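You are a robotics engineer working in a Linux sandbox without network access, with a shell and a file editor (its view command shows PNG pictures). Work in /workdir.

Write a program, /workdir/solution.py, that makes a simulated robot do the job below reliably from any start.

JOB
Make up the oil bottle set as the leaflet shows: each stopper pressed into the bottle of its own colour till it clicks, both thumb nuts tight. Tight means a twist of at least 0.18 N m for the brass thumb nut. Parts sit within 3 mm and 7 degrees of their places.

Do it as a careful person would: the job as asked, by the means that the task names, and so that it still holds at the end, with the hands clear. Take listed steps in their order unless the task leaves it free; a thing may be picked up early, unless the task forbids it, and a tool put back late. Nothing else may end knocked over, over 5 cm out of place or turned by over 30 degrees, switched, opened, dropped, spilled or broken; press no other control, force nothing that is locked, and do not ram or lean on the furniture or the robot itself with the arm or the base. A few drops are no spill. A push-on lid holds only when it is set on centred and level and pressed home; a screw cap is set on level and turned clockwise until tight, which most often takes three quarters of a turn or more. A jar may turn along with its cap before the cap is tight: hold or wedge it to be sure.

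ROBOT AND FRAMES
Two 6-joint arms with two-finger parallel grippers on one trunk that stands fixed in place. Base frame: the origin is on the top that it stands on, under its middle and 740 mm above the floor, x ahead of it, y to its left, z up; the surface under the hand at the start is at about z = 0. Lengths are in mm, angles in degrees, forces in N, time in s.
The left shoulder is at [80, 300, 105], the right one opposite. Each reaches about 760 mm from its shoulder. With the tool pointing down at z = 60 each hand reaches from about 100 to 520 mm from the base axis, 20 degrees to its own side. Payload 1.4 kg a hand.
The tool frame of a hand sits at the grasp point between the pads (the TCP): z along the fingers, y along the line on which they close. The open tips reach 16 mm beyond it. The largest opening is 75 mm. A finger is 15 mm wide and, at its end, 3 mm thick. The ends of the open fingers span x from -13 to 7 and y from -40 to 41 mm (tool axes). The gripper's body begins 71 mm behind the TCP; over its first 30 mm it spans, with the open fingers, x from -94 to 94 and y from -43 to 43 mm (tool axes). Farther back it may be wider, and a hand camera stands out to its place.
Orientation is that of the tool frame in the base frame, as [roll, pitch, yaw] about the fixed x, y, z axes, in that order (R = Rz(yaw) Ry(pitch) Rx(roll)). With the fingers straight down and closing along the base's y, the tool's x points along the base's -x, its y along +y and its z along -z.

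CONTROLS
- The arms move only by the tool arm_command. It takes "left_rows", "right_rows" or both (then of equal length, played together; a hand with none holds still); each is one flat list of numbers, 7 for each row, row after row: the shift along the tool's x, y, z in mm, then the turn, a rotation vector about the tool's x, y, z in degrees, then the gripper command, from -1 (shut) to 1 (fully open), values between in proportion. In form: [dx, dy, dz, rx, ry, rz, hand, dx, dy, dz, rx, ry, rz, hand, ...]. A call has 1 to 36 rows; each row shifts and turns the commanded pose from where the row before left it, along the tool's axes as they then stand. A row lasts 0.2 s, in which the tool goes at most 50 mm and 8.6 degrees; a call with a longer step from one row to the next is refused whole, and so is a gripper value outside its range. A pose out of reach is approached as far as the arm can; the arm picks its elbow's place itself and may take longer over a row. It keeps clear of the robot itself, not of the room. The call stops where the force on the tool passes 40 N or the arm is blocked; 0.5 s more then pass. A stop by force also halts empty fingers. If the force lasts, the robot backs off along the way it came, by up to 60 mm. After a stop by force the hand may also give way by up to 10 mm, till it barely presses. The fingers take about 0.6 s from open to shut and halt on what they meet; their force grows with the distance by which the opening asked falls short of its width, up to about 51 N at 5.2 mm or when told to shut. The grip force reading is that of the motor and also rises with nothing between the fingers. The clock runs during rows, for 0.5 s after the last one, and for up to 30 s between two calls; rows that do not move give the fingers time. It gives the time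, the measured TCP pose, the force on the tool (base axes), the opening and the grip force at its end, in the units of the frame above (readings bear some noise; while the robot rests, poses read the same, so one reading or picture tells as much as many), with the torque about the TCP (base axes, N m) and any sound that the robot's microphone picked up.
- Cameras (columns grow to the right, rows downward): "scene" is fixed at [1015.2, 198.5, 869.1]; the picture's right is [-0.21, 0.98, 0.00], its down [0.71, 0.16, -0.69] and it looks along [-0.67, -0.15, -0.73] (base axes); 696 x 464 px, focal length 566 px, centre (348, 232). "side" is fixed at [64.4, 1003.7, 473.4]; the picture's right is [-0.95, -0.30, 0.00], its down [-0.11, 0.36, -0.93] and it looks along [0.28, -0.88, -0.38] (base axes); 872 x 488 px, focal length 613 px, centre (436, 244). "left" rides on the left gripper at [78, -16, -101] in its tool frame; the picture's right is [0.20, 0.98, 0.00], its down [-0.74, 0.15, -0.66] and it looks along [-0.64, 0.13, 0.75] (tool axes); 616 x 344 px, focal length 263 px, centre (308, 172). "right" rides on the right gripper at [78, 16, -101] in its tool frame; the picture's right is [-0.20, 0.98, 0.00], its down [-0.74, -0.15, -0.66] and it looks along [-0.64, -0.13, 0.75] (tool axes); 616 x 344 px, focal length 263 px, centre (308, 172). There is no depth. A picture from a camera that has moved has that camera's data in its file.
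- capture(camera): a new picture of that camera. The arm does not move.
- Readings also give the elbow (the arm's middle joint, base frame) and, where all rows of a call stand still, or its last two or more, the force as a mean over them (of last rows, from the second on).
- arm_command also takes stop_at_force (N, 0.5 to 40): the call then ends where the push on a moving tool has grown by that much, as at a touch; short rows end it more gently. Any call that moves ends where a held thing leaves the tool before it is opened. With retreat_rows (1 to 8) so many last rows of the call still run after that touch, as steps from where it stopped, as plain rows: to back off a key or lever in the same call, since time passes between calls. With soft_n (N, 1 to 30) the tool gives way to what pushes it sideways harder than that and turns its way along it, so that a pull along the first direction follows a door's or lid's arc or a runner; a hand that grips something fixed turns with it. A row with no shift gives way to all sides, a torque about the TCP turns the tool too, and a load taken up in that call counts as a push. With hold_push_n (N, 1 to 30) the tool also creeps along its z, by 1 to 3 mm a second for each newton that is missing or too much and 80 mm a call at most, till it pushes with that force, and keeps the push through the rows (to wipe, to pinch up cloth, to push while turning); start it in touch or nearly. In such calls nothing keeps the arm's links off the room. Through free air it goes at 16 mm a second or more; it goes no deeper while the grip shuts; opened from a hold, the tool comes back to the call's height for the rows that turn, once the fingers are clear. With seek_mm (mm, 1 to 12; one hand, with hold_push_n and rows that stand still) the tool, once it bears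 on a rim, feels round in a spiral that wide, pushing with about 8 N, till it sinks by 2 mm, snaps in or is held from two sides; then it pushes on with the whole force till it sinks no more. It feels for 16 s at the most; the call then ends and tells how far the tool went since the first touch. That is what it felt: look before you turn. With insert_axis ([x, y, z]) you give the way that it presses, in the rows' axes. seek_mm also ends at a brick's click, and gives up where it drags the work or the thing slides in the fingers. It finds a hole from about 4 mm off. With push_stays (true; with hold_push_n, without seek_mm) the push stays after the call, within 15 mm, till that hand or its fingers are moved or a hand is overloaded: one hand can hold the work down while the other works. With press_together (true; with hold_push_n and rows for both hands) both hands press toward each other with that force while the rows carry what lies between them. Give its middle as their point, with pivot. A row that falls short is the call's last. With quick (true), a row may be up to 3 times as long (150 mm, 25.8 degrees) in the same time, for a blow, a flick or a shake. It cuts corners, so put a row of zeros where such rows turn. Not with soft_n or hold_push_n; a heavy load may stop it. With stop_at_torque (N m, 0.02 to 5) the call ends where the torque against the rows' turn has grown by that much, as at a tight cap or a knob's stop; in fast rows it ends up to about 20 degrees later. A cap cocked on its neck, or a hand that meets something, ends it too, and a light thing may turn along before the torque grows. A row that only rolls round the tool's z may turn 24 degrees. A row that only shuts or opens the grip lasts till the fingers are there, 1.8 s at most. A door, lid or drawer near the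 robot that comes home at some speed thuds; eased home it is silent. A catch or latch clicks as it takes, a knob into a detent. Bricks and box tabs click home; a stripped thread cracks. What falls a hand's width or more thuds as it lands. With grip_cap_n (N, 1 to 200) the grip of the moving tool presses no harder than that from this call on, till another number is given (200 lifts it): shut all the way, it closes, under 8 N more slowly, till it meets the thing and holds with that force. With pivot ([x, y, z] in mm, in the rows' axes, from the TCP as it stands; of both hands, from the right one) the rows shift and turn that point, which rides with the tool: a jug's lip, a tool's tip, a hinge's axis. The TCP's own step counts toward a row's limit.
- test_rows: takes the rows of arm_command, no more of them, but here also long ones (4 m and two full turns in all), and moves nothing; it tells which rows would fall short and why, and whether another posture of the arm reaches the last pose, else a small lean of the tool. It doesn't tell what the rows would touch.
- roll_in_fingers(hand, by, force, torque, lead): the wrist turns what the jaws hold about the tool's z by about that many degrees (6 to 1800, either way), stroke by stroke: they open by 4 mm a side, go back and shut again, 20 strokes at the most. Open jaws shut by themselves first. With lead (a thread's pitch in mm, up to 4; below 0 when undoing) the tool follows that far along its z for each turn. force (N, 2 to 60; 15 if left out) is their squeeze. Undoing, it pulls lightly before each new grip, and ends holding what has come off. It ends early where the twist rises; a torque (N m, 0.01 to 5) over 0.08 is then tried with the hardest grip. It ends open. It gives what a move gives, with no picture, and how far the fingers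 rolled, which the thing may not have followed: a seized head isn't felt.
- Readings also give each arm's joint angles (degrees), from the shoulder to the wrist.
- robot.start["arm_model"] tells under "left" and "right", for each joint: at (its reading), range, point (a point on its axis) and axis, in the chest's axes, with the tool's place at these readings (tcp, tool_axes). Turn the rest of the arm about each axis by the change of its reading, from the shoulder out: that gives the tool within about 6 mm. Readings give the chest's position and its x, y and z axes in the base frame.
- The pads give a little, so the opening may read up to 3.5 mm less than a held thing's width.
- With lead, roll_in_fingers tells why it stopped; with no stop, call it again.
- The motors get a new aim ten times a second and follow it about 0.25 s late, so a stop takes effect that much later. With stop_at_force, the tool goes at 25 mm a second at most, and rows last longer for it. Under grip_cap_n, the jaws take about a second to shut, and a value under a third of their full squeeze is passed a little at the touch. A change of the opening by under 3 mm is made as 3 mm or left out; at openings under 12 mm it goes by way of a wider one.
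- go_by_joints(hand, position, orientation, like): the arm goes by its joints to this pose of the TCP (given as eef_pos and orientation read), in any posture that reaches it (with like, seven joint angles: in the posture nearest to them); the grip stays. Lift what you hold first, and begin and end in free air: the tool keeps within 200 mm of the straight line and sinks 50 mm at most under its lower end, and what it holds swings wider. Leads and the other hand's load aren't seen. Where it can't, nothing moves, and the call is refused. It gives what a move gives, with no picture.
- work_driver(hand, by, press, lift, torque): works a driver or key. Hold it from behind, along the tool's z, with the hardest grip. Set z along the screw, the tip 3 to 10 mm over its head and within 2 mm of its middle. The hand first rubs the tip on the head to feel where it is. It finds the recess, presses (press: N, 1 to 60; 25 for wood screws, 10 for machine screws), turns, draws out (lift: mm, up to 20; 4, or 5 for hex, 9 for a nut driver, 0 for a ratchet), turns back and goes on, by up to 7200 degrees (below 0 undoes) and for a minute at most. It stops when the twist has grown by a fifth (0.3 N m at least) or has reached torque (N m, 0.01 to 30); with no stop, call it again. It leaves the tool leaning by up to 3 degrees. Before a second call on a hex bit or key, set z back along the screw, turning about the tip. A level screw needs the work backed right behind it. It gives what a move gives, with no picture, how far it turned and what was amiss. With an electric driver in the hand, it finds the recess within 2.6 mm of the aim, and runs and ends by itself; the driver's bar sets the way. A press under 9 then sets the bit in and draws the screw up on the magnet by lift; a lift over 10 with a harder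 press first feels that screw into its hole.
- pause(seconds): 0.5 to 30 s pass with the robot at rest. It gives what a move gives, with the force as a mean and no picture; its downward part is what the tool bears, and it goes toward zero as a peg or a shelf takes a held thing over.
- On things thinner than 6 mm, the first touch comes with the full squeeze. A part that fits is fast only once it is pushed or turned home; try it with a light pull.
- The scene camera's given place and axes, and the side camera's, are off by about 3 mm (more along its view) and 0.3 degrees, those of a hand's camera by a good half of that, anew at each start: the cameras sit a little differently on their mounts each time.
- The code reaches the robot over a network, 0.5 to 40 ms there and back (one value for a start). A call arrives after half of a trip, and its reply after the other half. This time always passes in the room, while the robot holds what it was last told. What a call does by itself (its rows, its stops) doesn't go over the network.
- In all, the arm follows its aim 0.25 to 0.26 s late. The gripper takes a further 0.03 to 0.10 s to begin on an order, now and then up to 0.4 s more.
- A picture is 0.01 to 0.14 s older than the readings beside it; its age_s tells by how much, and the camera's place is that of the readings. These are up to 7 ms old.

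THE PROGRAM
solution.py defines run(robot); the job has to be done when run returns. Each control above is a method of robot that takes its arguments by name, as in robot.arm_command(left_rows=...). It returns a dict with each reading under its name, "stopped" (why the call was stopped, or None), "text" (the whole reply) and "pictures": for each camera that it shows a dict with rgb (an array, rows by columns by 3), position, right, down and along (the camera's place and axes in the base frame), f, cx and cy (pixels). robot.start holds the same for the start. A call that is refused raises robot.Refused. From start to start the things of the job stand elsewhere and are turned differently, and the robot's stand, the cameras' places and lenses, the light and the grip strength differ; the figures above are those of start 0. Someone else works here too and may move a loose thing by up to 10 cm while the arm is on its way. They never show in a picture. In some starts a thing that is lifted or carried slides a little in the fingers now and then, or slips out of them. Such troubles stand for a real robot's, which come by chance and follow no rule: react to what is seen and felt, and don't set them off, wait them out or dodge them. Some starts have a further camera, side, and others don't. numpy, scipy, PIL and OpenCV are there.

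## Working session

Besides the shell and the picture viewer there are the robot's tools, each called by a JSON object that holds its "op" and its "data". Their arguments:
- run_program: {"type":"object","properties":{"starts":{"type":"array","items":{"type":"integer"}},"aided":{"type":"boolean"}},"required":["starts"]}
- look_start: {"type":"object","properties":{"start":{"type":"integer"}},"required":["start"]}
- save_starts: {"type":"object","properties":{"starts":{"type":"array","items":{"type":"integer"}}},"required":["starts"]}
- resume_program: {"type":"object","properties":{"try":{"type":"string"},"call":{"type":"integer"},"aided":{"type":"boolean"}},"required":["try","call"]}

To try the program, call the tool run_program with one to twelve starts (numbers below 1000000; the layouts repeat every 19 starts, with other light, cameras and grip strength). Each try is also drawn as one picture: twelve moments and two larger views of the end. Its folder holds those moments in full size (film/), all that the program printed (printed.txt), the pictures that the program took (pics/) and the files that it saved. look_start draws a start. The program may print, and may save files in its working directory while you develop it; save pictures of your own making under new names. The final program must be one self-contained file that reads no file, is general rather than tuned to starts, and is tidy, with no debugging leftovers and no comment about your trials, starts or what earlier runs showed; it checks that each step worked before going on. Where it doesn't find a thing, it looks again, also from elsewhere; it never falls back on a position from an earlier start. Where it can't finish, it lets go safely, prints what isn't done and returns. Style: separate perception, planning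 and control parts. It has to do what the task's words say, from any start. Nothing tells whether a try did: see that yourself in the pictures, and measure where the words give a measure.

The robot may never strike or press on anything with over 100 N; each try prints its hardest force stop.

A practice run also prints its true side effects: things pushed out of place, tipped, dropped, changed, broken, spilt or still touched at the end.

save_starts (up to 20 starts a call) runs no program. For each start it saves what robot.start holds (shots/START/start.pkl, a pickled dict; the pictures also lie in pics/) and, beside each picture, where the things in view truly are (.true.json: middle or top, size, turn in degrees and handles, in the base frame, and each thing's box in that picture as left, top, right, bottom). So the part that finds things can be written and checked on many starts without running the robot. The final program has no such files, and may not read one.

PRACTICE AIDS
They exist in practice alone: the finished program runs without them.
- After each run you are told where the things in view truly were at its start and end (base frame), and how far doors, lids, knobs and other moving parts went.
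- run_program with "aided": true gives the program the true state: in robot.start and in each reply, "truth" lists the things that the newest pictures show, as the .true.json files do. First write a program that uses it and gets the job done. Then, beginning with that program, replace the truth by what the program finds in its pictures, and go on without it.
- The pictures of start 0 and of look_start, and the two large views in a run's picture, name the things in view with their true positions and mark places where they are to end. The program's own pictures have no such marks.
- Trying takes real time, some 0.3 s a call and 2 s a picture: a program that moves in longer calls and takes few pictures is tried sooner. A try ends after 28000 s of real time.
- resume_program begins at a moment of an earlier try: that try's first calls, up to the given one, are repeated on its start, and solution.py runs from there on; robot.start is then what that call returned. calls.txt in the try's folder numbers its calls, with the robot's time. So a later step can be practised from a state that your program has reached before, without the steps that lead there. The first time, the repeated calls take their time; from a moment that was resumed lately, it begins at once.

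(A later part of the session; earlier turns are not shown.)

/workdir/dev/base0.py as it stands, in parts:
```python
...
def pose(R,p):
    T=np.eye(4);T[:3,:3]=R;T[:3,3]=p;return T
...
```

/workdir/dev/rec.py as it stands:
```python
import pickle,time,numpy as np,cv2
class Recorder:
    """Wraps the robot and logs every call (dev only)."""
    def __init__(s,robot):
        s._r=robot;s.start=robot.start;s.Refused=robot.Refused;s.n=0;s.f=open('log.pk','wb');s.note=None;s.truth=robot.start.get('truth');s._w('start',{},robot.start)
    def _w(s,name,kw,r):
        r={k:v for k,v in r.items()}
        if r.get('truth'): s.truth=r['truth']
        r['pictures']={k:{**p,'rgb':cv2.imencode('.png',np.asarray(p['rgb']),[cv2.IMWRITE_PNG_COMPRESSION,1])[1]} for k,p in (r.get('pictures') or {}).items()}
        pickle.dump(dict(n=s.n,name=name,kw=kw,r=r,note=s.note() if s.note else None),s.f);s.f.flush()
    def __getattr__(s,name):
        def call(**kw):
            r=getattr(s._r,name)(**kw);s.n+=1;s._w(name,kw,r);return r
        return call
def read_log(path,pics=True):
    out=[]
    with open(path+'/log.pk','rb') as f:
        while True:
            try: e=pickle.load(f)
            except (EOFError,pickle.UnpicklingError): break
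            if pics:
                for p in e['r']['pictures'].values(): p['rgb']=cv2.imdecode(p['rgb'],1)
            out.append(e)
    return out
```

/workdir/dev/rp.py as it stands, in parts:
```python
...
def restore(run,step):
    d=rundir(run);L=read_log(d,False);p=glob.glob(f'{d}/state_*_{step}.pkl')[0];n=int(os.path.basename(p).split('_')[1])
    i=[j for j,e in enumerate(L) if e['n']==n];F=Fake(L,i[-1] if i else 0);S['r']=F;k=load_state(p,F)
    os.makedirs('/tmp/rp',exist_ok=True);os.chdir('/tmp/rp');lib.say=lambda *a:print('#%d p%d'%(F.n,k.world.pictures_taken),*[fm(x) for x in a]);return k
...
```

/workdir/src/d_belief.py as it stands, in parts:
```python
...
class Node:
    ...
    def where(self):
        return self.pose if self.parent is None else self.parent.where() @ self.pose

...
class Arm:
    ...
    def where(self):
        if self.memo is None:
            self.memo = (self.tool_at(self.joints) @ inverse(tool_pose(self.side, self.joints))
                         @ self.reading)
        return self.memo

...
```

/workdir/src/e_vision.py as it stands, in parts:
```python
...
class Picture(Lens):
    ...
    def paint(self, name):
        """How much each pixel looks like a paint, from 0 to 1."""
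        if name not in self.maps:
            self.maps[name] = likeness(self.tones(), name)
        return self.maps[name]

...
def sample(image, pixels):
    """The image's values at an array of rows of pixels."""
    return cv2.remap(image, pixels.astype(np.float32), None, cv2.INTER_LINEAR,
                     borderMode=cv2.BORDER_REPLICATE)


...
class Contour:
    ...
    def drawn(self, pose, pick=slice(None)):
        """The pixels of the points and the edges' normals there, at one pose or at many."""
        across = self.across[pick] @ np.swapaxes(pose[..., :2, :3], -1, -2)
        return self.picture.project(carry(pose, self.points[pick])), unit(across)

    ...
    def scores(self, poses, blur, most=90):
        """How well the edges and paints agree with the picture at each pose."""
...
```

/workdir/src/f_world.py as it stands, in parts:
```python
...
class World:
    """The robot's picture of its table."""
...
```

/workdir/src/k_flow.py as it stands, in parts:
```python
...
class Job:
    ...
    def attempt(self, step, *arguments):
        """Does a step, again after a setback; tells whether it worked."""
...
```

View /workdir/v/a.jpg

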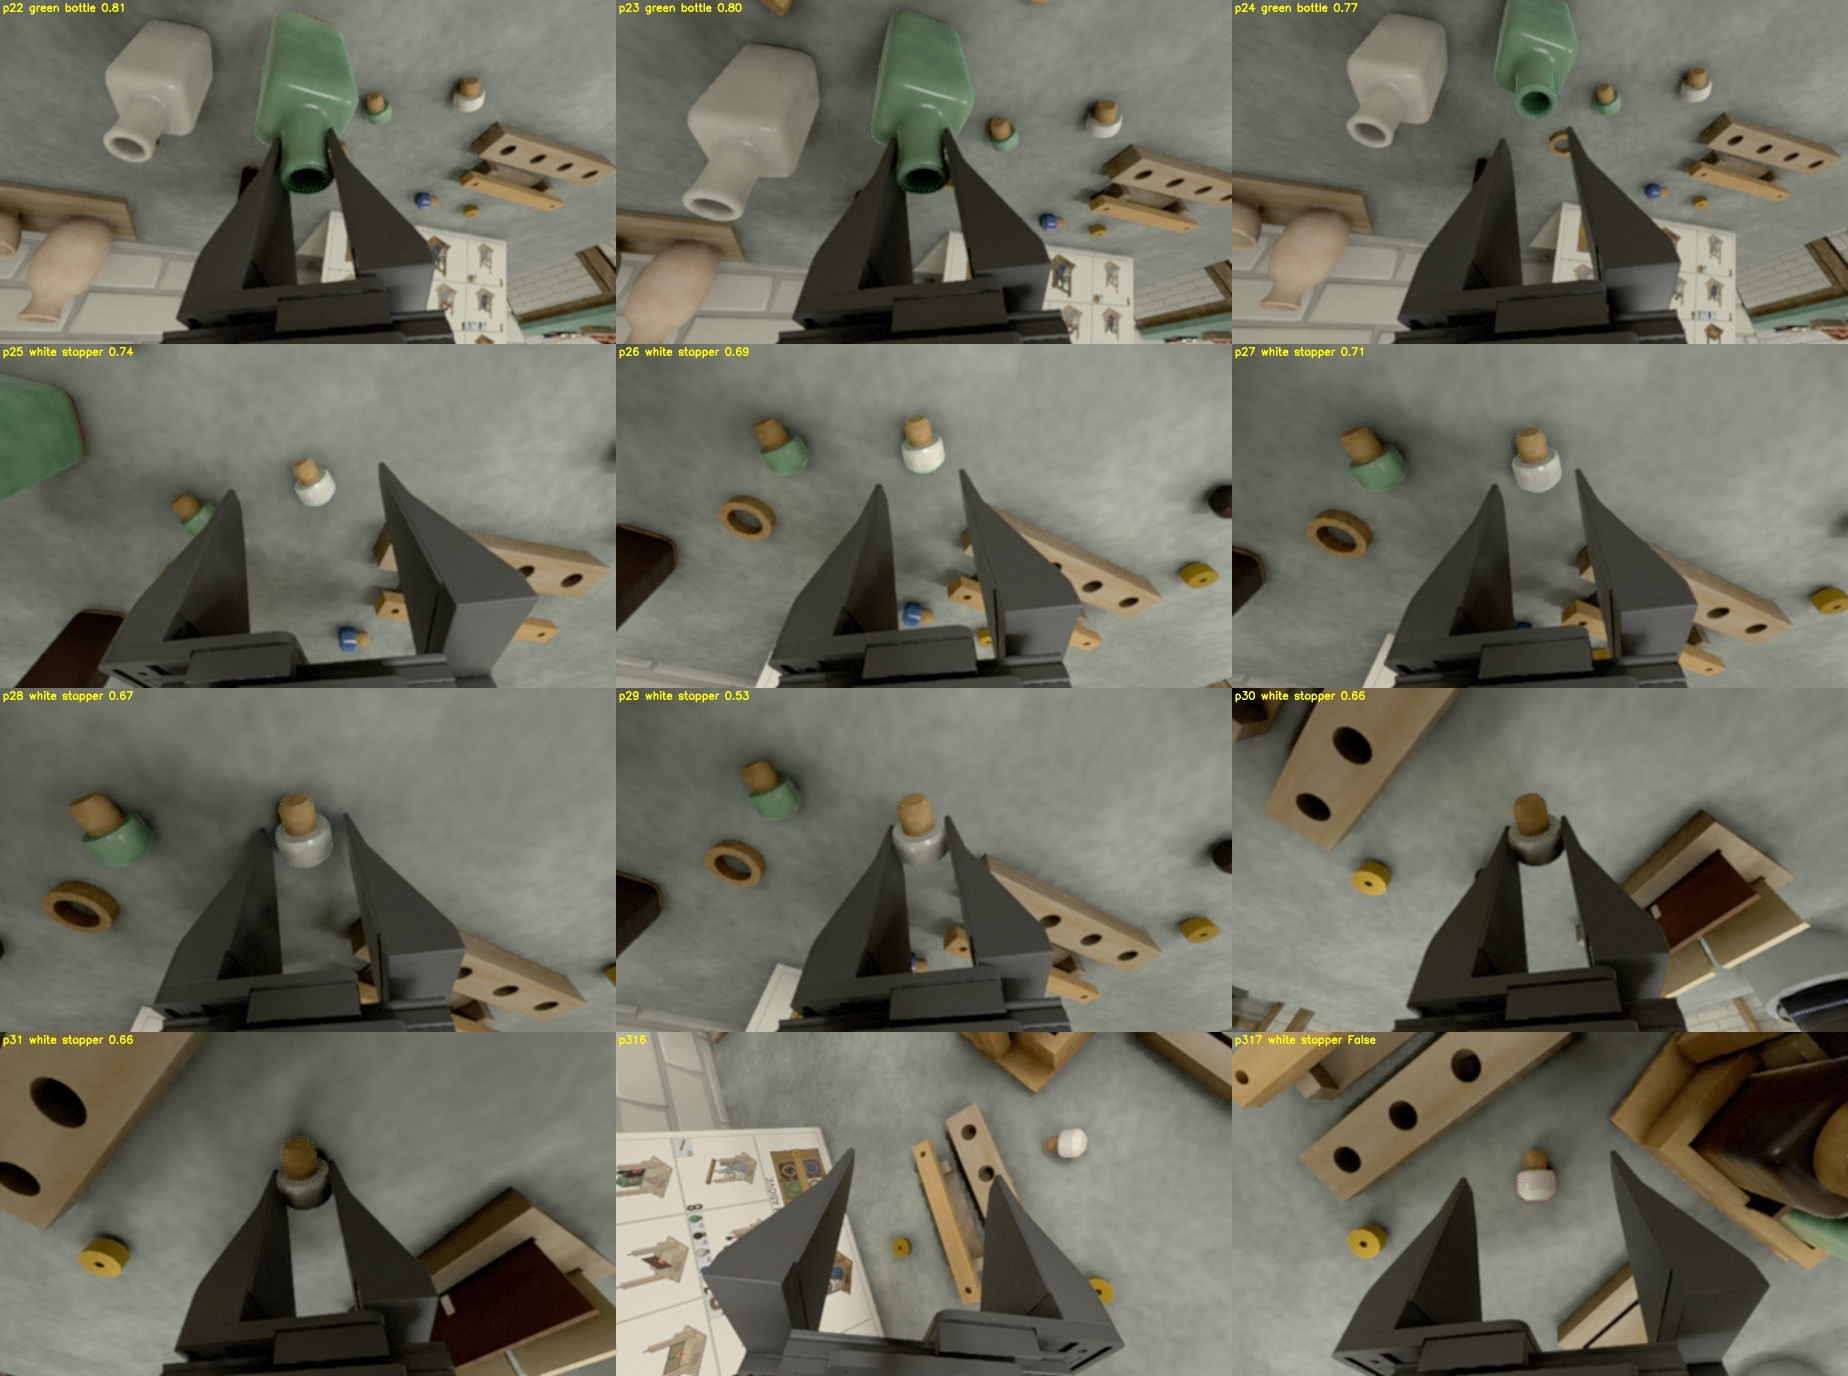

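```bash
cd /workdir && python dev/ov.py 046_start1010 "[1,2,9,10,11,12,259,260,269,270,293,294]" 0.5; sed -n 1,170p src/e_vision.py
```

```text
# ======================================================================
# Perception: fitting a shape to a picture
# ======================================================================
def ramp(value, zero, one):
    return np.clip((value - zero) / (one - zero), 0, 1)


def likeness(tones, paint):
    """How much tones (lightness, redness, blueness) look like a paint, from 0 to 1."""
    light, red, blue = cv2.split(cv2.GaussianBlur(tones, (0, 0), 1) if paint == "white" else tones)
    colour, hue = cv2.cartToPolar(red, -blue, angleInDegrees=True)
    tests = {
        "oak": ((colour, 0.2, 0.31), (hue, 32, 42), (hue, 78, 69), (light, -2, -1.4)),
        "beech": ((colour, 0.08, 0.16), (colour + 0.15 * light, 0.45, 0.3), (hue, 30, 42),
                  (hue, 78, 68)),
        "brass": ((colour + 0.5 * light.clip(0), 0.3, 0.5), (hue, 61, 69), (hue, 115, 100)),
        "pale": ((colour, 0.07, 0.14), (colour + 0.3 * light, 0.4, 0.3), (hue, 38, 48),
                 (hue, 85, 72), (light, -1.0, -0.4)),
        "dark": ((colour, 0.16, 0.28), (hue, 12, 24), (hue, 60, 51), (light, -0.1, -0.45)),
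        "green": ((red, -0.06, -0.14), (blue, 0.02, -0.05)),
        "blue": ((blue - red, 0.15, 0.3), (blue, 0.03, 0.12)),
        "black": ((light, -0.5, -1.1), (red, -0.02, 0.07), (blue, -0.5, -0.3)),
        "white": ((red, 0.015, 0.04), (colour, 0.26, 0.16), (light, -1.0, -0.5)),
    }[paint]
    return np.min([ramp(*test) for test in tests], 0)


class Lens:
    """How a camera sees points that are given in its axes."""

    def __init__(self, data, blockers):
        self.focal, self.centre = data["f"], np.array([data["cx"], data["cy"]]) - 0.5
        self.size = np.array(np.shape(data["rgb"])[1::-1])
        self.blockers, self.balls = blockers, np.zeros((0, 4))

    def project(self, points):
        return points[..., :2] / np.maximum(points[..., 2:], 10) * self.focal + self.centre

    def rays(self, pixels):
        pixels = np.asarray(pixels, float)
        return np.concatenate([(pixels - self.centre) / self.focal, 0 * pixels[..., :1] + 1], -1)

    def shows(self, points):
        """Which points, in the camera's axes, lie in the picture and not behind the robot."""
        shown = (points[:, 2] > 25) & (np.abs(self.project(points) - self.size / 2)
                                       < self.size / 2 - 4).all(1)
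        for solid in self.blockers:
            shown[shown] = ~solid.hides(points[shown], np.zeros(3), 2.0)
        sight = unit(points[shown])
        along = sight @ self.balls[:, :3].T
        hit = dot(self.balls[:, :3], self.balls[:, :3]) - along ** 2 < self.balls[:, 3] ** 2
        shown[shown] = ~(hit & (along > 0) & (along < dot(sight, points[shown])[:, None])).any(1)
        return shown


class Picture(Lens):
    """A camera's picture, prepared for finding edges and paints."""

    def __init__(self, data, camera, blockers):
        super().__init__(data, blockers)
        self.camera, self.maps = camera, {}
        self.rgb = np.asarray(data["rgb"], np.float32)
        self.channels = self.rgb @ np.float32(
            [[1 / 3, 0.7, -0.5], [1 / 3, 0, 1], [1 / 3, -0.7, -0.5]])

    def grain(self, thing):
        """How many millimetres of a thing a pixel covers."""
        return np.linalg.norm(thing.middle() - self.camera.where()[:3, 3]) / self.focal

    def is_far_from(self, thing):
        return self.grain(thing) > 1.1

    def can_verify(self, thing):
        """Whether it is a hand camera's picture, and fine enough to tell if a thing is there."""
        return self.camera.parent is not None and self.grain(thing) < 1.8

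    def tones(self):
        """Each pixel's lightness, redness and blueness against those of the table."""
        if "tones" not in self.maps:
            logs = np.log(cv2.GaussianBlur(self.rgb, (0, 0), 0.6) + 10)
            tones = logs @ np.float32([[1 / 3, 1, 0], [1 / 3, -1, -1], [1 / 3, 0, 1]])
            pixels = np.mgrid[0:self.size[0]:6, 0:self.size[1]:6].reshape(2, -1).T
            pose = self.camera.where()
            rays = self.rays(pixels) @ pose[:3, :3].T
            ground = pose[:3, 3] - rays * pose[2, 3] / np.minimum(rays[:, 2:], -1e-3)
            bare = (np.abs(ground[:, :2] - (270, 50)) < (380, 650)).all(1)
            bare[bare] = self.shows(carry(inverse(pose), ground[bare]))
            self.maps["tones"] = tones - self.camera.table_tone(
                tones[pixels[bare, 1], pixels[bare, 0]])
        return self.maps["tones"]

    def paint(self, name):
        """How much each pixel looks like a paint, from 0 to 1."""
        if name not in self.maps:
            self.maps[name] = likeness(self.tones(), name)
        return self.maps[name]

    def flow(self):
        """The edges' strength (up to 1) and direction, as twice their angle."""
        if "flow" not in self.maps:
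            smooth = cv2.GaussianBlur(self.channels, (0, 0), 0.7)
            gx, gy = (cv2.Sobel(smooth, cv2.CV_32F, *way, scale=1 / 8) for way in ((1, 0), (0, 1)))
            xx, yy, xy = (cv2.transform(a * b, np.ones((1, 3)))
                          for a, b in ((gx, gx), (gy, gy), (gx, gy)))
            norm = xx + yy + (1.5 + 0.03 * smooth[..., 0]) ** 2
            self.maps["flow"] = np.dstack([(xx - yy) / norm, 2 * xy / norm])
        return self.maps["flow"]

    def blurred(self, name, blur):
        if (name, blur) not in self.maps:
            image = self.flow() if name == "flow" else self.paint(name)
            self.maps[name, blur] = cv2.GaussianBlur(image, (0, 0), blur) if blur > 1 else image
        return self.maps[name, blur]


def sample(image, pixels):
    """The image's values at an array of rows of pixels."""
    return cv2.remap(image, pixels.astype(np.float32), None, cv2.INTER_LINEAR,
                     borderMode=cv2.BORDER_REPLICATE)


def unhidden(points, things):
    """Which points, in a camera's axes, lie behind none of these things (kind, pose)."""
    free, sight = np.ones(len(points), bool), unit(points)
    for kind, pose in things:
        middle = carry(pose, kind.middle)
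        along = sight @ middle
        near = free & (middle @ middle - along ** 2 < kind.size ** 2 / 4)
        near &= along - kind.size / 2 < dot(sight, points)
        if near.any():
            back = inverse(pose)
            own = carry(back, points[near])
            free[near] = ~np.any([solid.hides(own, back[:3, 3], 0.7)
                                  for solid in kind.shape.solids], 0)
    return free


def thinned(items, count):
    return items[np.linspace(0, len(items) - 1, min(count, len(items))).astype(int)]


class Contour:
    """The points on a shape's edges that a picture should show, at a pose in the camera's axes."""

    def __init__(self, picture, shape, pose, others=(), most=400):
        self.picture, self.pose = picture, pose
        eye = inverse(pose)[:3, 3]
        points, across, paints, outer = shape.outline(eye)

        def exposed(keep):
            near = points[keep] + unit(eye - points[keep]) * 1.5
            return keep[~np.any([solid.hides(near, eye, -0.5) for solid in shape.solids], 0)]

        def in_view(keep):
            keep = keep[picture.shows(carry(pose, points[keep]))]
            return keep[unhidden(carry(pose, points[keep]), others)]

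        whole = exposed(thinned(np.arange(len(points)), 2 * most))
        keep = in_view(whole)
        self.share = len(keep) / max(len(whole), 1)
        if 5 < len(keep) < most / 4 and len(points) > 2 * most > 500:
            keep = exposed(in_view(np.arange(len(points))))
        keep = thinned(keep, most)
        self.points, self.across = points[keep], across[keep]
        self.paints, self.outer = paints[keep], outer[keep]

    def __len__(self):
        return np.count_nonzero(self.paints != FAINT)

    def length(self):
```

View /workdir/v/a.jpg

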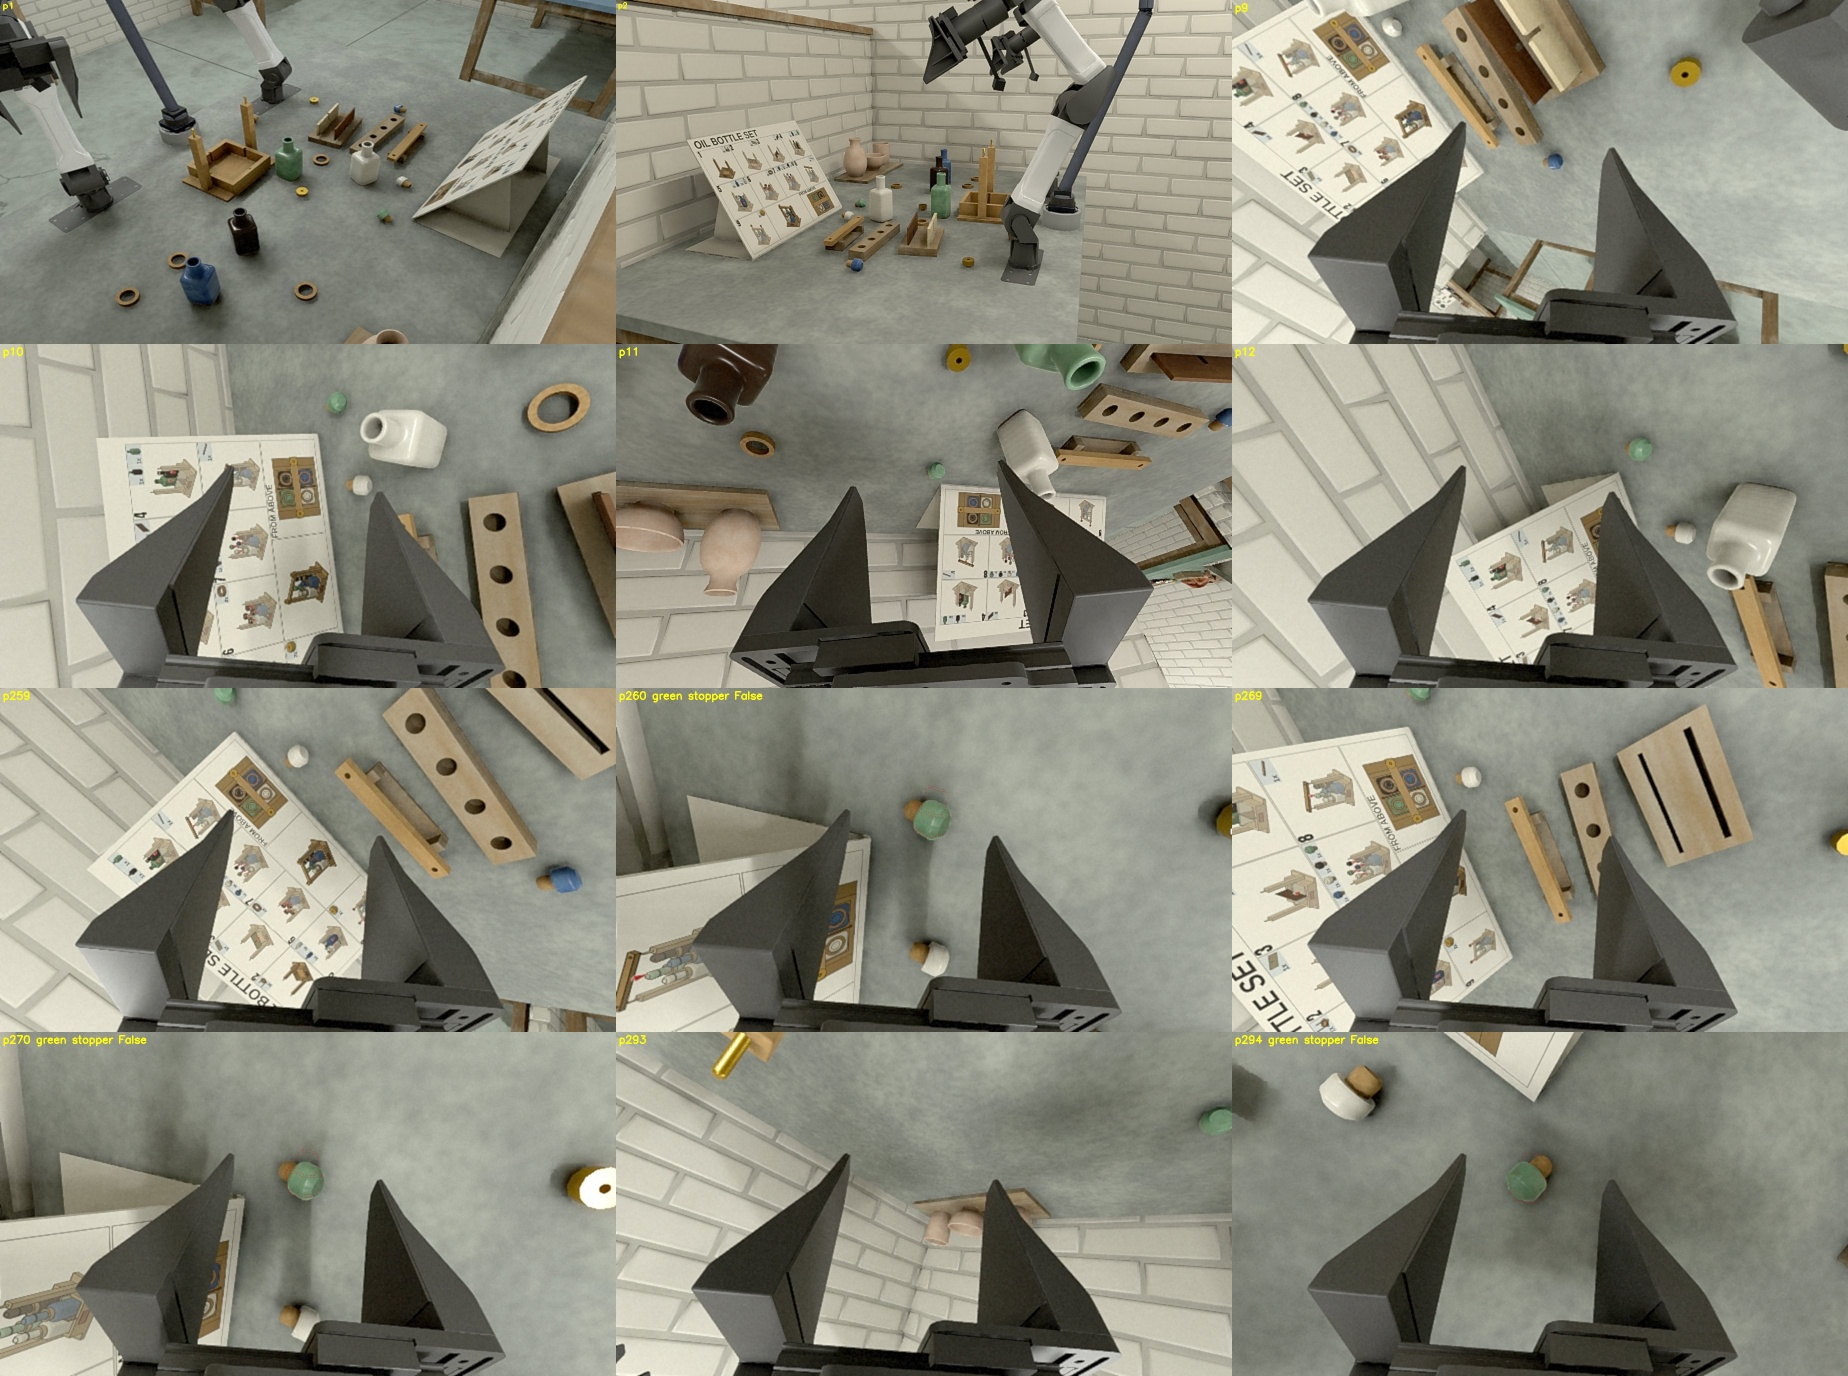

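```bash
cd /workdir && ls runs/046_start1010/state* runs/046_start1005/state* | tr '\n' ' '; cat > /tmp/t10.py <<'E'
import sys;sys.path.insert(0,'/workdir/dev')
from rp import *
run,step,name,last=sys.argv[1],sys.argv[2],sys.argv[3],int(sys.argv[4])
k=restore(run,step);w=k.world;lib.say=lambda *a:None
_F=lib.Fit
class F(_F):
    def __init__(s,c,start,prior,cov,*a):
        super().__init__(c,start,prior,cov,*a)
        col=name.split()[0]
        if col in [PAINTS[p] for p in set(c.paints) if p not in (CREASE,FAINT)] and np.ptp(c.points,axis=0).max()<40:
            px,n=c.drawn(s.pose)
            ins={PAINTS[p]:(round(float(sample(c.picture.paint(PAINTS[p]),(px-1.5*n)[None,c.paints==p])[0].mean()),2),int((c.paints==p).sum())) for p in set(c.paints)-{CREASE,FAINT}}
            T=c.picture.camera.where()@s.pose
            print('p%d'%w.pictures_taken,sys._getframe(1).f_code.co_name,'m %.2f sur %.0f len %d share %.2f sc %.2f'%(s.matched,s.surprise,s.length,c.share,c.scores(s.pose[None],1)[0]),ins,T[:3,3].round(),T[:3,2].round(2))
lib.Fit=F
_p=World.photograph
def ph(s,n):
    if s.pictures_taken>=last: raise SystemExit
    return _p(s,n)
World.photograph=ph
k.attempt(k.complete,k.seats[int(step)])
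E
(python /tmp/t10.py 046_start1010 11 "green stopper" 271 > /tmp/a.txt 2>&1 &) ; python /tmp/t10.py 046_start1005 13 "white stopper" 346 2>&1 | tail -70; sleep 20; cat /tmp/a.txt | tail -70
```

```text
runs/046_start1005/state_140_1.pkl runs/046_start1005/state_185_2.pkl runs/046_start1005/state_22_s.pkl runs/046_start1005/state_246_3.pkl runs/046_start1005/state_288_4.pkl runs/046_start1005/state_333_5.pkl runs/046_start1005/state_375_6.pkl runs/046_start1005/state_414_7.pkl runs/046_start1005/state_454_8.pkl runs/046_start1005/state_494_9.pkl runs/046_start1005/state_534_10.pkl runs/046_start1005/state_578_11.pkl runs/046_start1005/state_627_12.pkl runs/046_start1005/state_673_13.pkl runs/046_start1005/state_98_0.pkl runs/046_start1010/state_102_1.pkl runs/046_start1010/state_154_2.pkl runs/046_start1010/state_196_3.pkl runs/046_start1010/state_240_4.pkl runs/046_start1010/state_283_5.pkl runs/046_start1010/state_325_6.pkl runs/046_start1010/state_363_7.pkl runs/046_start1010/state_402_8.pkl runs/046_start1010/state_441_9.pkl runs/046_start1010/state_481_10.pkl runs/046_start1010/state_518_11.pkl runs/046_start1010/state_63_0.pkl runs/046_start1010/state_63_s.pkl p324 find m 0.34 sur 3 len 51 share 0.92 sc 0.49 {'white': (0.2, 52), 'oak': (1.0, 23)} [175. -61.  13.] [-0.25  0.97 -0.05]
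p325 find m 0.58 sur 0 len 52 share 1.00 sc 0.84 {'white': (0.79, 62), 'oak': (0.07, 23)} [335.  82.  13.] [-1.    0.03 -0.05]
p325 find m 0.56 sur 1 len 32 share 0.78 sc 0.63 {'white': (0.3, 49), 'oak': (0.63, 39)} [556. 117.  13.] [ 0.77 -0.64 -0.05]
p325 find m 0.42 sur 0 len 53 share 1.00 sc 0.41 {'white': (0.04, 62), 'oak': (1.0, 23)} [332.  -0.  13.] [-0.55  0.84 -0.05]
p325 find m 0.30 sur 0 len 50 share 1.00 sc 0.49 {'white': (0.19, 61), 'oak': (1.0, 24)} [332.   2.  13.] [-0.49  0.87 -0.05]
p326 find m 0.52 sur 0 len 81 share 1.00 sc 0.94 {'white': (0.84, 72), 'oak': (0.84, 32)} [332.  80.  13.] [-0.88  0.48 -0.05]
p326 find m 0.56 sur 10 len 78 share 1.00 sc 0.92 {'white': (0.86, 72), 'oak': (0.8, 25)} [332.  80.  13.] [-0.86  0.5  -0.05]
p326 find m 0.52 sur 3 len 37 share 0.91 sc 0.42 {'white': (0.0, 55), 'oak': (0.04, 19)} [564. 115.  13.] [-0.97  0.24 -0.05]
p326 find m 0.25 sur 1 len 43 share 0.62 sc 0.25 {'white': (0.11, 25), 'oak': (0.04, 23)} [356. 231.  13.] [ 0.61 -0.79 -0.05]
p327 find m 0.39 sur 0 len 52 share 0.90 sc 0.53 {'white': (0.36, 54), 'oak': (0.83, 50)} [317. 614.  13.] [ 0.54  0.84 -0.05]
p327 find m 0.63 sur 1 len 38 share 0.93 sc 0.43 {'white': (0.0, 59), 'oak': (0.0, 16)} [367. 229.  13.] [-0.85 -0.52 -0.05]
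p327 find m 0.50 sur 0 len 40 share 1.00 sc 0.69 {'white': (0.94, 53), 'oak': (0.92, 23)} [375. 620.  13.] [-0.82  0.58 -0.05]
p327 find m 0.44 sur 1 len 23 share 0.83 sc 0.69 {'white': (0.4, 53), 'oak': (0.5, 41)} [557. 116.  13.] [ 0.88 -0.48 -0.05]
p328 find m 0.53 sur 0 len 40 share 1.00 sc 0.58 {'white': (1.0, 56), 'oak': (0.81, 23)} [408. 758.  13.] [-0.81  0.58 -0.05]
p328 find m 0.40 sur 0 len 46 share 1.00 sc 0.48 {'white': (0.23, 65), 'oak': (0.9, 46)} [337. 729.  13.] [ 0.53  0.85 -0.05]
p328 find m 0.40 sur 2 len 38 share 1.00 sc 0.44 {'white': (0.33, 68), 'oak': (0.61, 43)} [148. 731.  12.] [-0.13  0.99 -0.06]
p328 find m 0.45 sur 0 len 39 share 1.00 sc 0.39 {'white': (0.31, 67), 'oak': (0.53, 45)} [149. 729.  13.] [-0.03  1.   -0.05]
p329 find m 0.46 sur 1 len 42 share 0.81 sc 0.50 {'white': (0.13, 52), 'oak': (0.95, 37)} [371. 760.  13.] [ 0.94  0.34 -0.05]
p329 find m 0.34 sur 1 len 38 share 1.00 sc 0.46 {'white': (0.28, 60), 'oak': (0.89, 19)} [209. 715.  13.] [ 0.17 -0.98 -0.05]
p329 find m 0.32 sur 0 len 40 share 1.00 sc 0.40 {'white': (0.33, 68), 'oak': (0.88, 43)} [248. 765.  13.] [-0.55  0.84 -0.05]
p329 find m 0.41 sur 1 len 45 share 1.00 sc 0.42 {'white': (0.38, 73), 'oak': (0.84, 36)} [336. 760.  12.] [ 0.92  0.4  -0.05]
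p331 find m 0.41 sur 0 len 26 share 0.94 sc 0.69 {'white': (0.32, 58), 'oak': (0.82, 15)} [555. 117.  13.] [-0.89  0.45 -0.05]
p331 find m 0.60 sur 1 len 50 share 0.92 sc 0.50 {'white': (0.0, 57), 'oak': (0.0, 18)} [368. 225.  13.] [-0.99  0.11 -0.05]
p331 find m 0.59 sur 3 len 35 share 0.72 sc 0.32 {'white': (0.01, 39), 'oak': (1.0, 13)} [329.  -2.  13.] [-0.21  0.98 -0.05]
p331 find m 0.57 sur 0 len 48 share 0.96 sc 0.48 {'white': (0.03, 62), 'oak': (0.0, 17)} [365. 220.  13.] [-0.57  0.82 -0.05]
p332 find m 0.55 sur 7 len 22 share 0.49 sc 0.80 {'white': (0.52, 31), 'oak': (0.85, 28)} [425.   4.  13.] [ 0.57  0.82 -0.05]
p332 find m 0.36 sur 2 len 24 share 0.86 sc 0.73 {'white': (0.29, 54), 'oak': (0.66, 45)} [556. 113.  13.] [ 0.53  0.84 -0.05]
p332 find m 0.29 sur 1 len 52 share 0.84 sc 0.21 {'white': (0.02, 44), 'oak': (1.0, 10)} [ 222. -164.   13.] [-0.99 -0.14 -0.05]
p333 find m 0.55 sur 7 len 27 share 1.00 sc 0.66 {'white': (0.92, 54), 'oak': (0.0, 23)} [544. 714.  15.] [-0.84  0.54 -0.05]
p333 find m 0.42 sur 2 len 34 share 0.87 sc 0.59 {'white': (0.57, 63), 'oak': (0.78, 30)} [519. 704.  13.] [ 0.7   0.71 -0.05]
p333 find m 0.28 sur 0 len 51 share 1.00 sc 0.40 {'white': (0.23, 60), 'oak': (0.92, 20)} [324. 712.  14.] [-0.04 -1.   -0.05]
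p333 find m 0.46 sur 1 len 30 share 0.81 sc 0.54 {'white': (0.22, 42), 'oak': (0.96, 47)} [428. 761.  13.] [ 0.12  0.99 -0.05]
Setback: the caddy or the white stopper can't be found
p336 find m 0.36 sur 3 len 27 share 0.93 sc 0.56 {'white': (0.32, 62), 'oak': (0.77, 15)} [557. 118.  13.] [-1.   -0.01 -0.05]
p336 find m 0.31 sur 1 len 22 share 0.85 sc 0.26 {'white': (0.11, 69), 'oak': (1.0, 15)} [325.   3.  13.] [ 0.93  0.36 -0.05]
p336 find m 0.77 sur 1 len 30 share 0.96 sc 0.48 {'white': (0.0, 62), 'oak': (0.01, 18)} [564. 121.  13.] [-0.91 -0.4  -0.05]
p336 find m 0.52 sur 0 len 20 share 0.69 sc 0.33 {'white': (0.43, 47), 'oak': (0.4, 2)} [459.  66.  13.] [-0.56  0.83 -0.05]
p337 find m 0.74 sur 2 len 24 share 0.70 sc 0.56 {'white': (0.0, 35), 'oak': (1.0, 20)} [179. -74.  13.] [-0.13  0.99 -0.05]
p337 find m 0.37 sur 1 len 41 share 1.00 sc 0.59 {'white': (0.99, 51), 'oak': (0.99, 23)} [448. 594.  13.] [ 0.19  0.98 -0.05]
p337 find m 0.51 sur 1 len 29 share 0.90 sc 0.59 {'white': (0.22, 62), 'oak': (0.35, 43)} [555. 119.  13.] [ 0.98 -0.19 -0.05]
p338 find m 0.25 sur 1 len 34 share 0.96 sc 0.55 {'white': (0.11, 63), 'oak': (0.09, 17)} [560. 119.  13.] [-0.87 -0.5  -0.05]
p338 find m 0.47 sur 0 len 28 share 0.76 sc 0.26 {'white': (0.05, 37), 'oak': (0.12, 23)} [367. 218.  13.] [-0.48  0.88 -0.05]
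p338 find m 0.30 sur 1 len 27 share 0.75 sc 0.39 {'white': (0.39, 46), 'oak': (0.98, 12)} [463. 161.  13.] [-0.57  0.82 -0.05]
p338 find m 0.43 sur 1 len 26 share 0.59 sc 0.18 {'white': (0.25, 37), 'oak': (0.81, 3)} [464.  93.  13.] [-0.85 -0.53 -0.05]
p339 find m 0.25 sur 1 len 39 share 0.88 sc 0.41 {'white': (0.33, 63), 'oak': (1.0, 13)} [ 216. -167.   13.] [-0.92 -0.39 -0.05]
p339 find m 0.25 sur 1 len 42 share 0.82 sc 0.33 {'white': (0.13, 57), 'oak': (1.0, 12)} [179. -56.  13.] [-0.76 -0.64 -0.05]
p339 find m 0.39 sur 1 len 40 share 0.66 sc 0.37 {'white': (0.29, 43), 'oak': (0.1, 6)} [171. -28.  13.] [ 0.61 -0.79 -0.05]
p339 find m 0.22 sur 4 len 38 share 0.83 sc 0.36 {'white': (0.17, 56), 'oak': (0.91, 10)} [178. -56.  13.] [-0.72 -0.69 -0.05]
p340 find m 0.61 sur 0 len 61 share 1.00 sc 0.95 {'white': (0.83, 64), 'oak': (0.37, 23)} [333.  80.  13.] [-0.83  0.56 -0.05]
p340 find m 0.64 sur 1 len 57 share 1.00 sc 0.96 {'white': (0.84, 64), 'oak': (0.36, 23)} [333.  80.  13.] [-0.83  0.55 -0.05]
p340 find m 0.47 sur 0 len 57 share 0.95 sc 0.44 {'white': (0.01, 61), 'oak': (0.0, 18)} [368. 228.  13.] [-0.91 -0.41 -0.05]
p340 find m 0.54 sur 1 len 35 share 0.97 sc 0.37 {'white': (0.0, 60), 'oak': (0.0, 18)} [563. 114.  13.] [-0.92  0.39 -0.05]
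p341 measure m 0.58 sur 1 len 61 share 1.00 sc 0.96 {'white': (1.0, 55), 'oak': (0.73, 23)} [333.  81.  13.] [-0.85  0.53 -0.05]
p341 measure m 0.60 sur 1 len 61 share 1.00 sc 0.98 {'white': (1.0, 55), 'oak': (0.73, 23)} [333.  80.  13.] [-0.86  0.5  -0.05]
p341 measure m 0.58 sur 0 len 61 share 1.00 sc 0.98 {'white': (1.0, 55), 'oak': (0.74, 23)} [333.  80.  13.] [-0.88  0.46 -0.05]
p341 find m 0.58 sur 0 len 59 share 1.00 sc 0.99 {'white': (1.0, 54), 'oak': (0.74, 23)} [333.  80.  13.] [-0.89  0.46 -0.05]
p341 find m 0.62 sur 9 len 65 share 1.00 sc 0.99 {'white': (1.0, 54), 'oak': (0.73, 23)} [333.  80.  13.] [-0.86  0.5  -0.05]
p341 find m 0.57 sur 1 len 59 share 1.00 sc 0.99 {'white': (1.0, 54), 'oak': (0.74, 23)} [333.  80.  13.] [-0.88  0.46 -0.05]
p341 find m 0.59 sur 2 len 60 share 1.00 sc 0.99 {'white': (1.0, 54), 'oak': (0.74, 23)} [333.  80.  13.] [-0.89  0.46 -0.05]
p342 measure m 0.38 sur 1 len 77 share 1.00 sc 0.83 {'white': (0.95, 70), 'oak': (0.82, 25)} [333.  80.  13.] [-0.86  0.5  -0.05]
p342 measure m 0.46 sur 1 len 77 share 1.00 sc 0.85 {'white': (0.97, 70), 'oak': (0.84, 25)} [334.  80.  13.] [-0.84  0.54 -0.05]
p342 measure m 0.48 sur 0 len 77 share 1.00 sc 0.85 {'white': (0.97, 70), 'oak': (0.84, 25)} [334.  80.  13.] [-0.83  0.55 -0.05]
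p345 measure m 0.42 sur 1 len 76 share 1.00 sc 0.82 {'white': (0.95, 70), 'oak': (0.82, 25)} [333.  80.  13.] [-0.86  0.51 -0.05]
p345 measure m 0.48 sur 1 len 76 share 1.00 sc 0.85 {'white': (0.98, 70), 'oak': (0.84, 25)} [334.  80.  13.] [-0.84  0.54 -0.05]
p345 measure m 0.48 sur 0 len 76 share 1.00 sc 0.86 {'white': (0.98, 70), 'oak': (0.84, 25)} [334.  80.  13.] [-0.83  0.55 -0.05]
p345 find m 0.46 sur 0 len 83 share 1.00 sc 0.85 {'white': (0.98, 70), 'oak': (0.84, 25)} [334.  80.  13.] [-0.83  0.55 -0.05]
p345 find m 0.24 sur 0 len 70 share 0.88 sc 0.40 {'white': (0.03, 50), 'oak': (0.97, 15)} [325.   2.  13.] [ 1.    0.08 -0.05]
p345 find m 0.36 sur 2 len 65 share 0.68 sc 0.31 {'white': (0.0, 38), 'oak': (1.0, 13)} [332.  -4.  13.] [-0.33  0.94 -0.05]
p345 find m 0.38 sur 0 len 76 share 0.88 sc 0.41 {'white': (0.03, 58), 'oak': (0.28, 37)} [363. 217.  13.] [ 0.05  1.   -0.05]
Setback: the white stopper isn't where it was
p240 find m 0.73 sur 0 len 32 share 1.00 sc 1.03 {'oak': (0.0, 22), 'green': (1.0, 58)} [594.  33.  13.] [-1.    0.04 -0.05]
p241 find m 0.69 sur 0 len 51 share 1.00 sc 1.02 {'oak': (0.0, 20), 'green': (0.99, 58)} [591.  37.  13.] [-0.56 -0.83 -0.05]
p242 find m 0.81 sur 0 len 28 share 1.00 sc 1.02 {'oak': (0.0, 23), 'green': (1.0, 57)} [594.  29.  13.] [-0.85  0.52 -0.05]
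p242 find m 0.57 sur 5 len 31 share 1.00 sc 0.72 {'oak': (0.0, 41), 'green': (0.97, 68)} [587.  32.  13.] [ 1.   -0.05 -0.05]
p245 find m 0.10 sur 0 len 19 share 0.54 sc -0.01 {'oak': (0.0, 23), 'green': (0.3, 20)} [ 377. -253.   13.] [-0.86 -0.5  -0.05]
p248 find m 1.00 sur 2 len 12 share 0.46 sc 1.26 {'green': (1.0, 33)} [590.  27.  13.] [-0.39  0.92 -0.05]
Setback: the caddy or the green stopper can't be found
p252 find m 0.62 sur 0 len 29 share 1.00 sc 0.74 {'oak': (0.88, 37), 'green': (0.91, 74)} [594.  31.  13.] [-0.89  0.45 -0.05]
p252 find m 0.62 sur 2 len 30 share 1.00 sc 0.77 {'oak': (0.88, 37), 'green': (0.93, 73)} [594.  31.  13.] [-0.88  0.47 -0.05]
p252 find m 0.63 sur 1 len 29 share 1.00 sc 0.66 {'oak': (0.67, 36), 'green': (0.59, 72)} [598.  27.  13.] [-0.99  0.11 -0.05]
p252 find m 0.61 sur 3 len 31 share 1.00 sc 0.76 {'oak': (0.89, 38), 'green': (0.93, 73)} [594.  31.  13.] [-0.88  0.47 -0.05]
p253 find m 1.00 sur 1 len 21 share 1.00 sc 1.20 {'green': (1.0, 55)} [592.  25.  13.] [-0.38  0.92 -0.05]
p253 find m 0.53 sur 1 len 23 share 1.00 sc 0.73 {'oak': (0.0, 2), 'green': (0.84, 56)} [601.  10.  13.] [-0.56  0.83 -0.05]
p257 find m 0.75 sur 0 len 39 share 1.00 sc 0.92 {'oak': (0.0, 22), 'green': (1.0, 58)} [594.  31.  13.] [-0.88  0.46 -0.05]
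p257 find m 0.77 sur 1 len 38 share 1.00 sc 0.93 {'oak': (0.0, 21), 'green': (1.0, 59)} [594.  33.  13.] [-0.99  0.15 -0.05]
p258 find m 0.75 sur 0 len 36 share 1.00 sc 1.08 {'oak': (0.0, 19), 'green': (1.0, 58)} [593.  29.  13.] [-0.87  0.49 -0.05]
p258 find m 0.65 sur 11 len 36 share 1.00 sc 0.74 {'oak': (0.0, 38), 'green': (1.0, 72)} [588.  38.  13.] [ 0.15 -0.99 -0.05]
p259 find m 0.96 sur 0 len 26 share 0.53 sc 1.27 {'green': (1.0, 38)} [590.  27.  13.] [ 0.07  1.   -0.05]
p260 measure m 0.40 sur 3 len 78 share 1.00 sc 0.62 {'oak': (0.0, 32), 'green': (0.86, 73)} [588.  29.  12.] [ 0.1   0.99 -0.05]
p260 measure m 0.44 sur 1 len 85 share 1.00 sc 0.62 {'oak': (0.0, 33), 'green': (0.85, 72)} [588.  29.  13.] [ 0.1   0.99 -0.05]
p260 measure m 0.45 sur 0 len 78 share 1.00 sc 0.61 {'oak': (0.0, 32), 'green': (0.84, 73)} [588.  29.  13.] [ 0.11  0.99 -0.05]
p260 find m 0.54 sur 1 len 68 share 1.00 sc 0.89 {'oak': (0.72, 25), 'green': (0.94, 53)} [594.  33.  13.] [-0.94  0.34 -0.05]
p260 find m 0.48 sur 3 len 66 share 1.00 sc 0.90 {'oak': (0.71, 24), 'green': (0.94, 59)} [594.  33.  13.] [-0.94  0.34 -0.05]
p260 find m 0.50 sur 8 len 65 share 1.00 sc 0.75 {'oak': (0.29, 23), 'green': (0.96, 63)} [594.  35.  13.] [-0.97 -0.22 -0.05]
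Setback: the green stopper isn't where it was
p263 find m 0.62 sur 0 len 32 share 1.00 sc 0.77 {'oak': (0.89, 38), 'green': (0.93, 73)} [594.  31.  13.] [-0.87  0.48 -0.05]
p263 find m 0.65 sur 2 len 31 share 1.00 sc 0.75 {'oak': (0.87, 37), 'green': (0.93, 74)} [594.  31.  13.] [-0.88  0.48 -0.05]
p263 find m 0.62 sur 1 len 30 share 1.00 sc 0.70 {'oak': (0.69, 38), 'green': (0.62, 71)} [598.  27.  13.] [-0.99  0.12 -0.05]
p263 find m 0.69 sur 3 len 32 share 1.00 sc 0.80 {'oak': (0.88, 38), 'green': (0.94, 74)} [594.  31.  13.] [-0.89  0.46 -0.05]
p264 find m 1.00 sur 1 len 21 share 1.00 sc 1.20 {'green': (0.99, 55)} [592.  25.  13.] [-0.36  0.93 -0.05]
p264 find m 0.44 sur 1 len 22 share 1.00 sc 0.69 {'oak': (0.0, 8), 'green': (0.84, 55)} [601.  10.  13.] [-0.53  0.85 -0.05]
p267 find m 0.82 sur 0 len 33 share 1.00 sc 1.05 {'oak': (0.0, 20), 'green': (1.0, 60)} [594.  30.  13.] [-0.87  0.48 -0.05]
p267 find m 0.71 sur 2 len 35 share 1.00 sc 0.69 {'oak': (0.0, 42), 'green': (1.0, 67)} [584.  33.  13.] [ 0.99 -0.09 -0.05]
p268 find m 0.77 sur 0 len 35 share 1.00 sc 1.05 {'oak': (0.0, 20), 'green': (1.0, 60)} [595.  33.  13.] [-1.    0.01 -0.05]
p268 find m 0.49 sur 5 len 36 share 1.00 sc 0.67 {'oak': (0.0, 45), 'green': (0.93, 66)} [587.  34.  13.] [ 0.99 -0.09 -0.05]
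p269 find m 0.89 sur 1 len 15 share 0.36 sc 1.29 {'green': (1.0, 28)} [594.  27.  13.] [-0.48  0.88 -0.05]
p269 find m 0.97 sur 2 len 15 share 0.41 sc 1.34 {'green': (0.99, 30)} [590.  27.  13.] [ 0.02  1.   -0.05]
p270 measure m 0.38 sur 4 len 78 share 1.00 sc 0.66 {'oak': (0.0, 32), 'green': (0.88, 72)} [588.  28.  12.] [ 0.05  1.   -0.05]
p270 measure m 0.41 sur 1 len 78 share 1.00 sc 0.66 {'oak': (0.0, 32), 'green': (0.86, 72)} [587.  28.  13.] [ 0.03  1.   -0.05]
p270 measure m 0.42 sur 0 len 78 share 1.00 sc 0.65 {'oak': (0.0, 32), 'green': (0.85, 72)} [588.  28.  13.] [-0.01  1.   -0.05]
p270 find m 0.45 sur 2 len 64 share 1.00 sc 0.85 {'oak': (0.69, 25), 'green': (0.93, 48)} [592.  32.  13.] [-0.97  0.24 -0.05]
p270 find m 0.47 sur 3 len 64 share 1.00 sc 0.79 {'oak': (0.68, 25), 'green': (0.89, 46)} [592.  31.  13.] [-0.97  0.22 -0.05]
Setback: the green stopper isn't where it was
```

```bash
cd /workdir && cat > /tmp/z.py <<'E'
import cv2,numpy as np,sys
items=eval(sys.argv[1]);ims=[]
for run,p,x,y in items:
    im=cv2.imread(f'/workdir/runs/{run}/ov/{p}.jpg');r=70
    ims.append(cv2.resize(im[max(y-r,0):y+r,max(x-r,0):x+r],(470,470),interpolation=cv2.INTER_CUBIC))
ims+=[ims[0]*0]*(-len(ims)%4)
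cv2.imwrite('/workdir/v/a.jpg',np.vstack([np.hstack(ims[k:k+4]) for k in range(0,len(ims),4)]))
E
python /tmp/z.py "[('046_start1005',317,606,290),('046_start1005',341,606,290),('046_start1005',342,612,240),('046_start1005',28,604,280),('046_start1010',260,624,260),('046_start1010',270,600,290),('046_start1010',294,596,290),('046_start1010',294,236,120)]"
```

```text
(no output)
```

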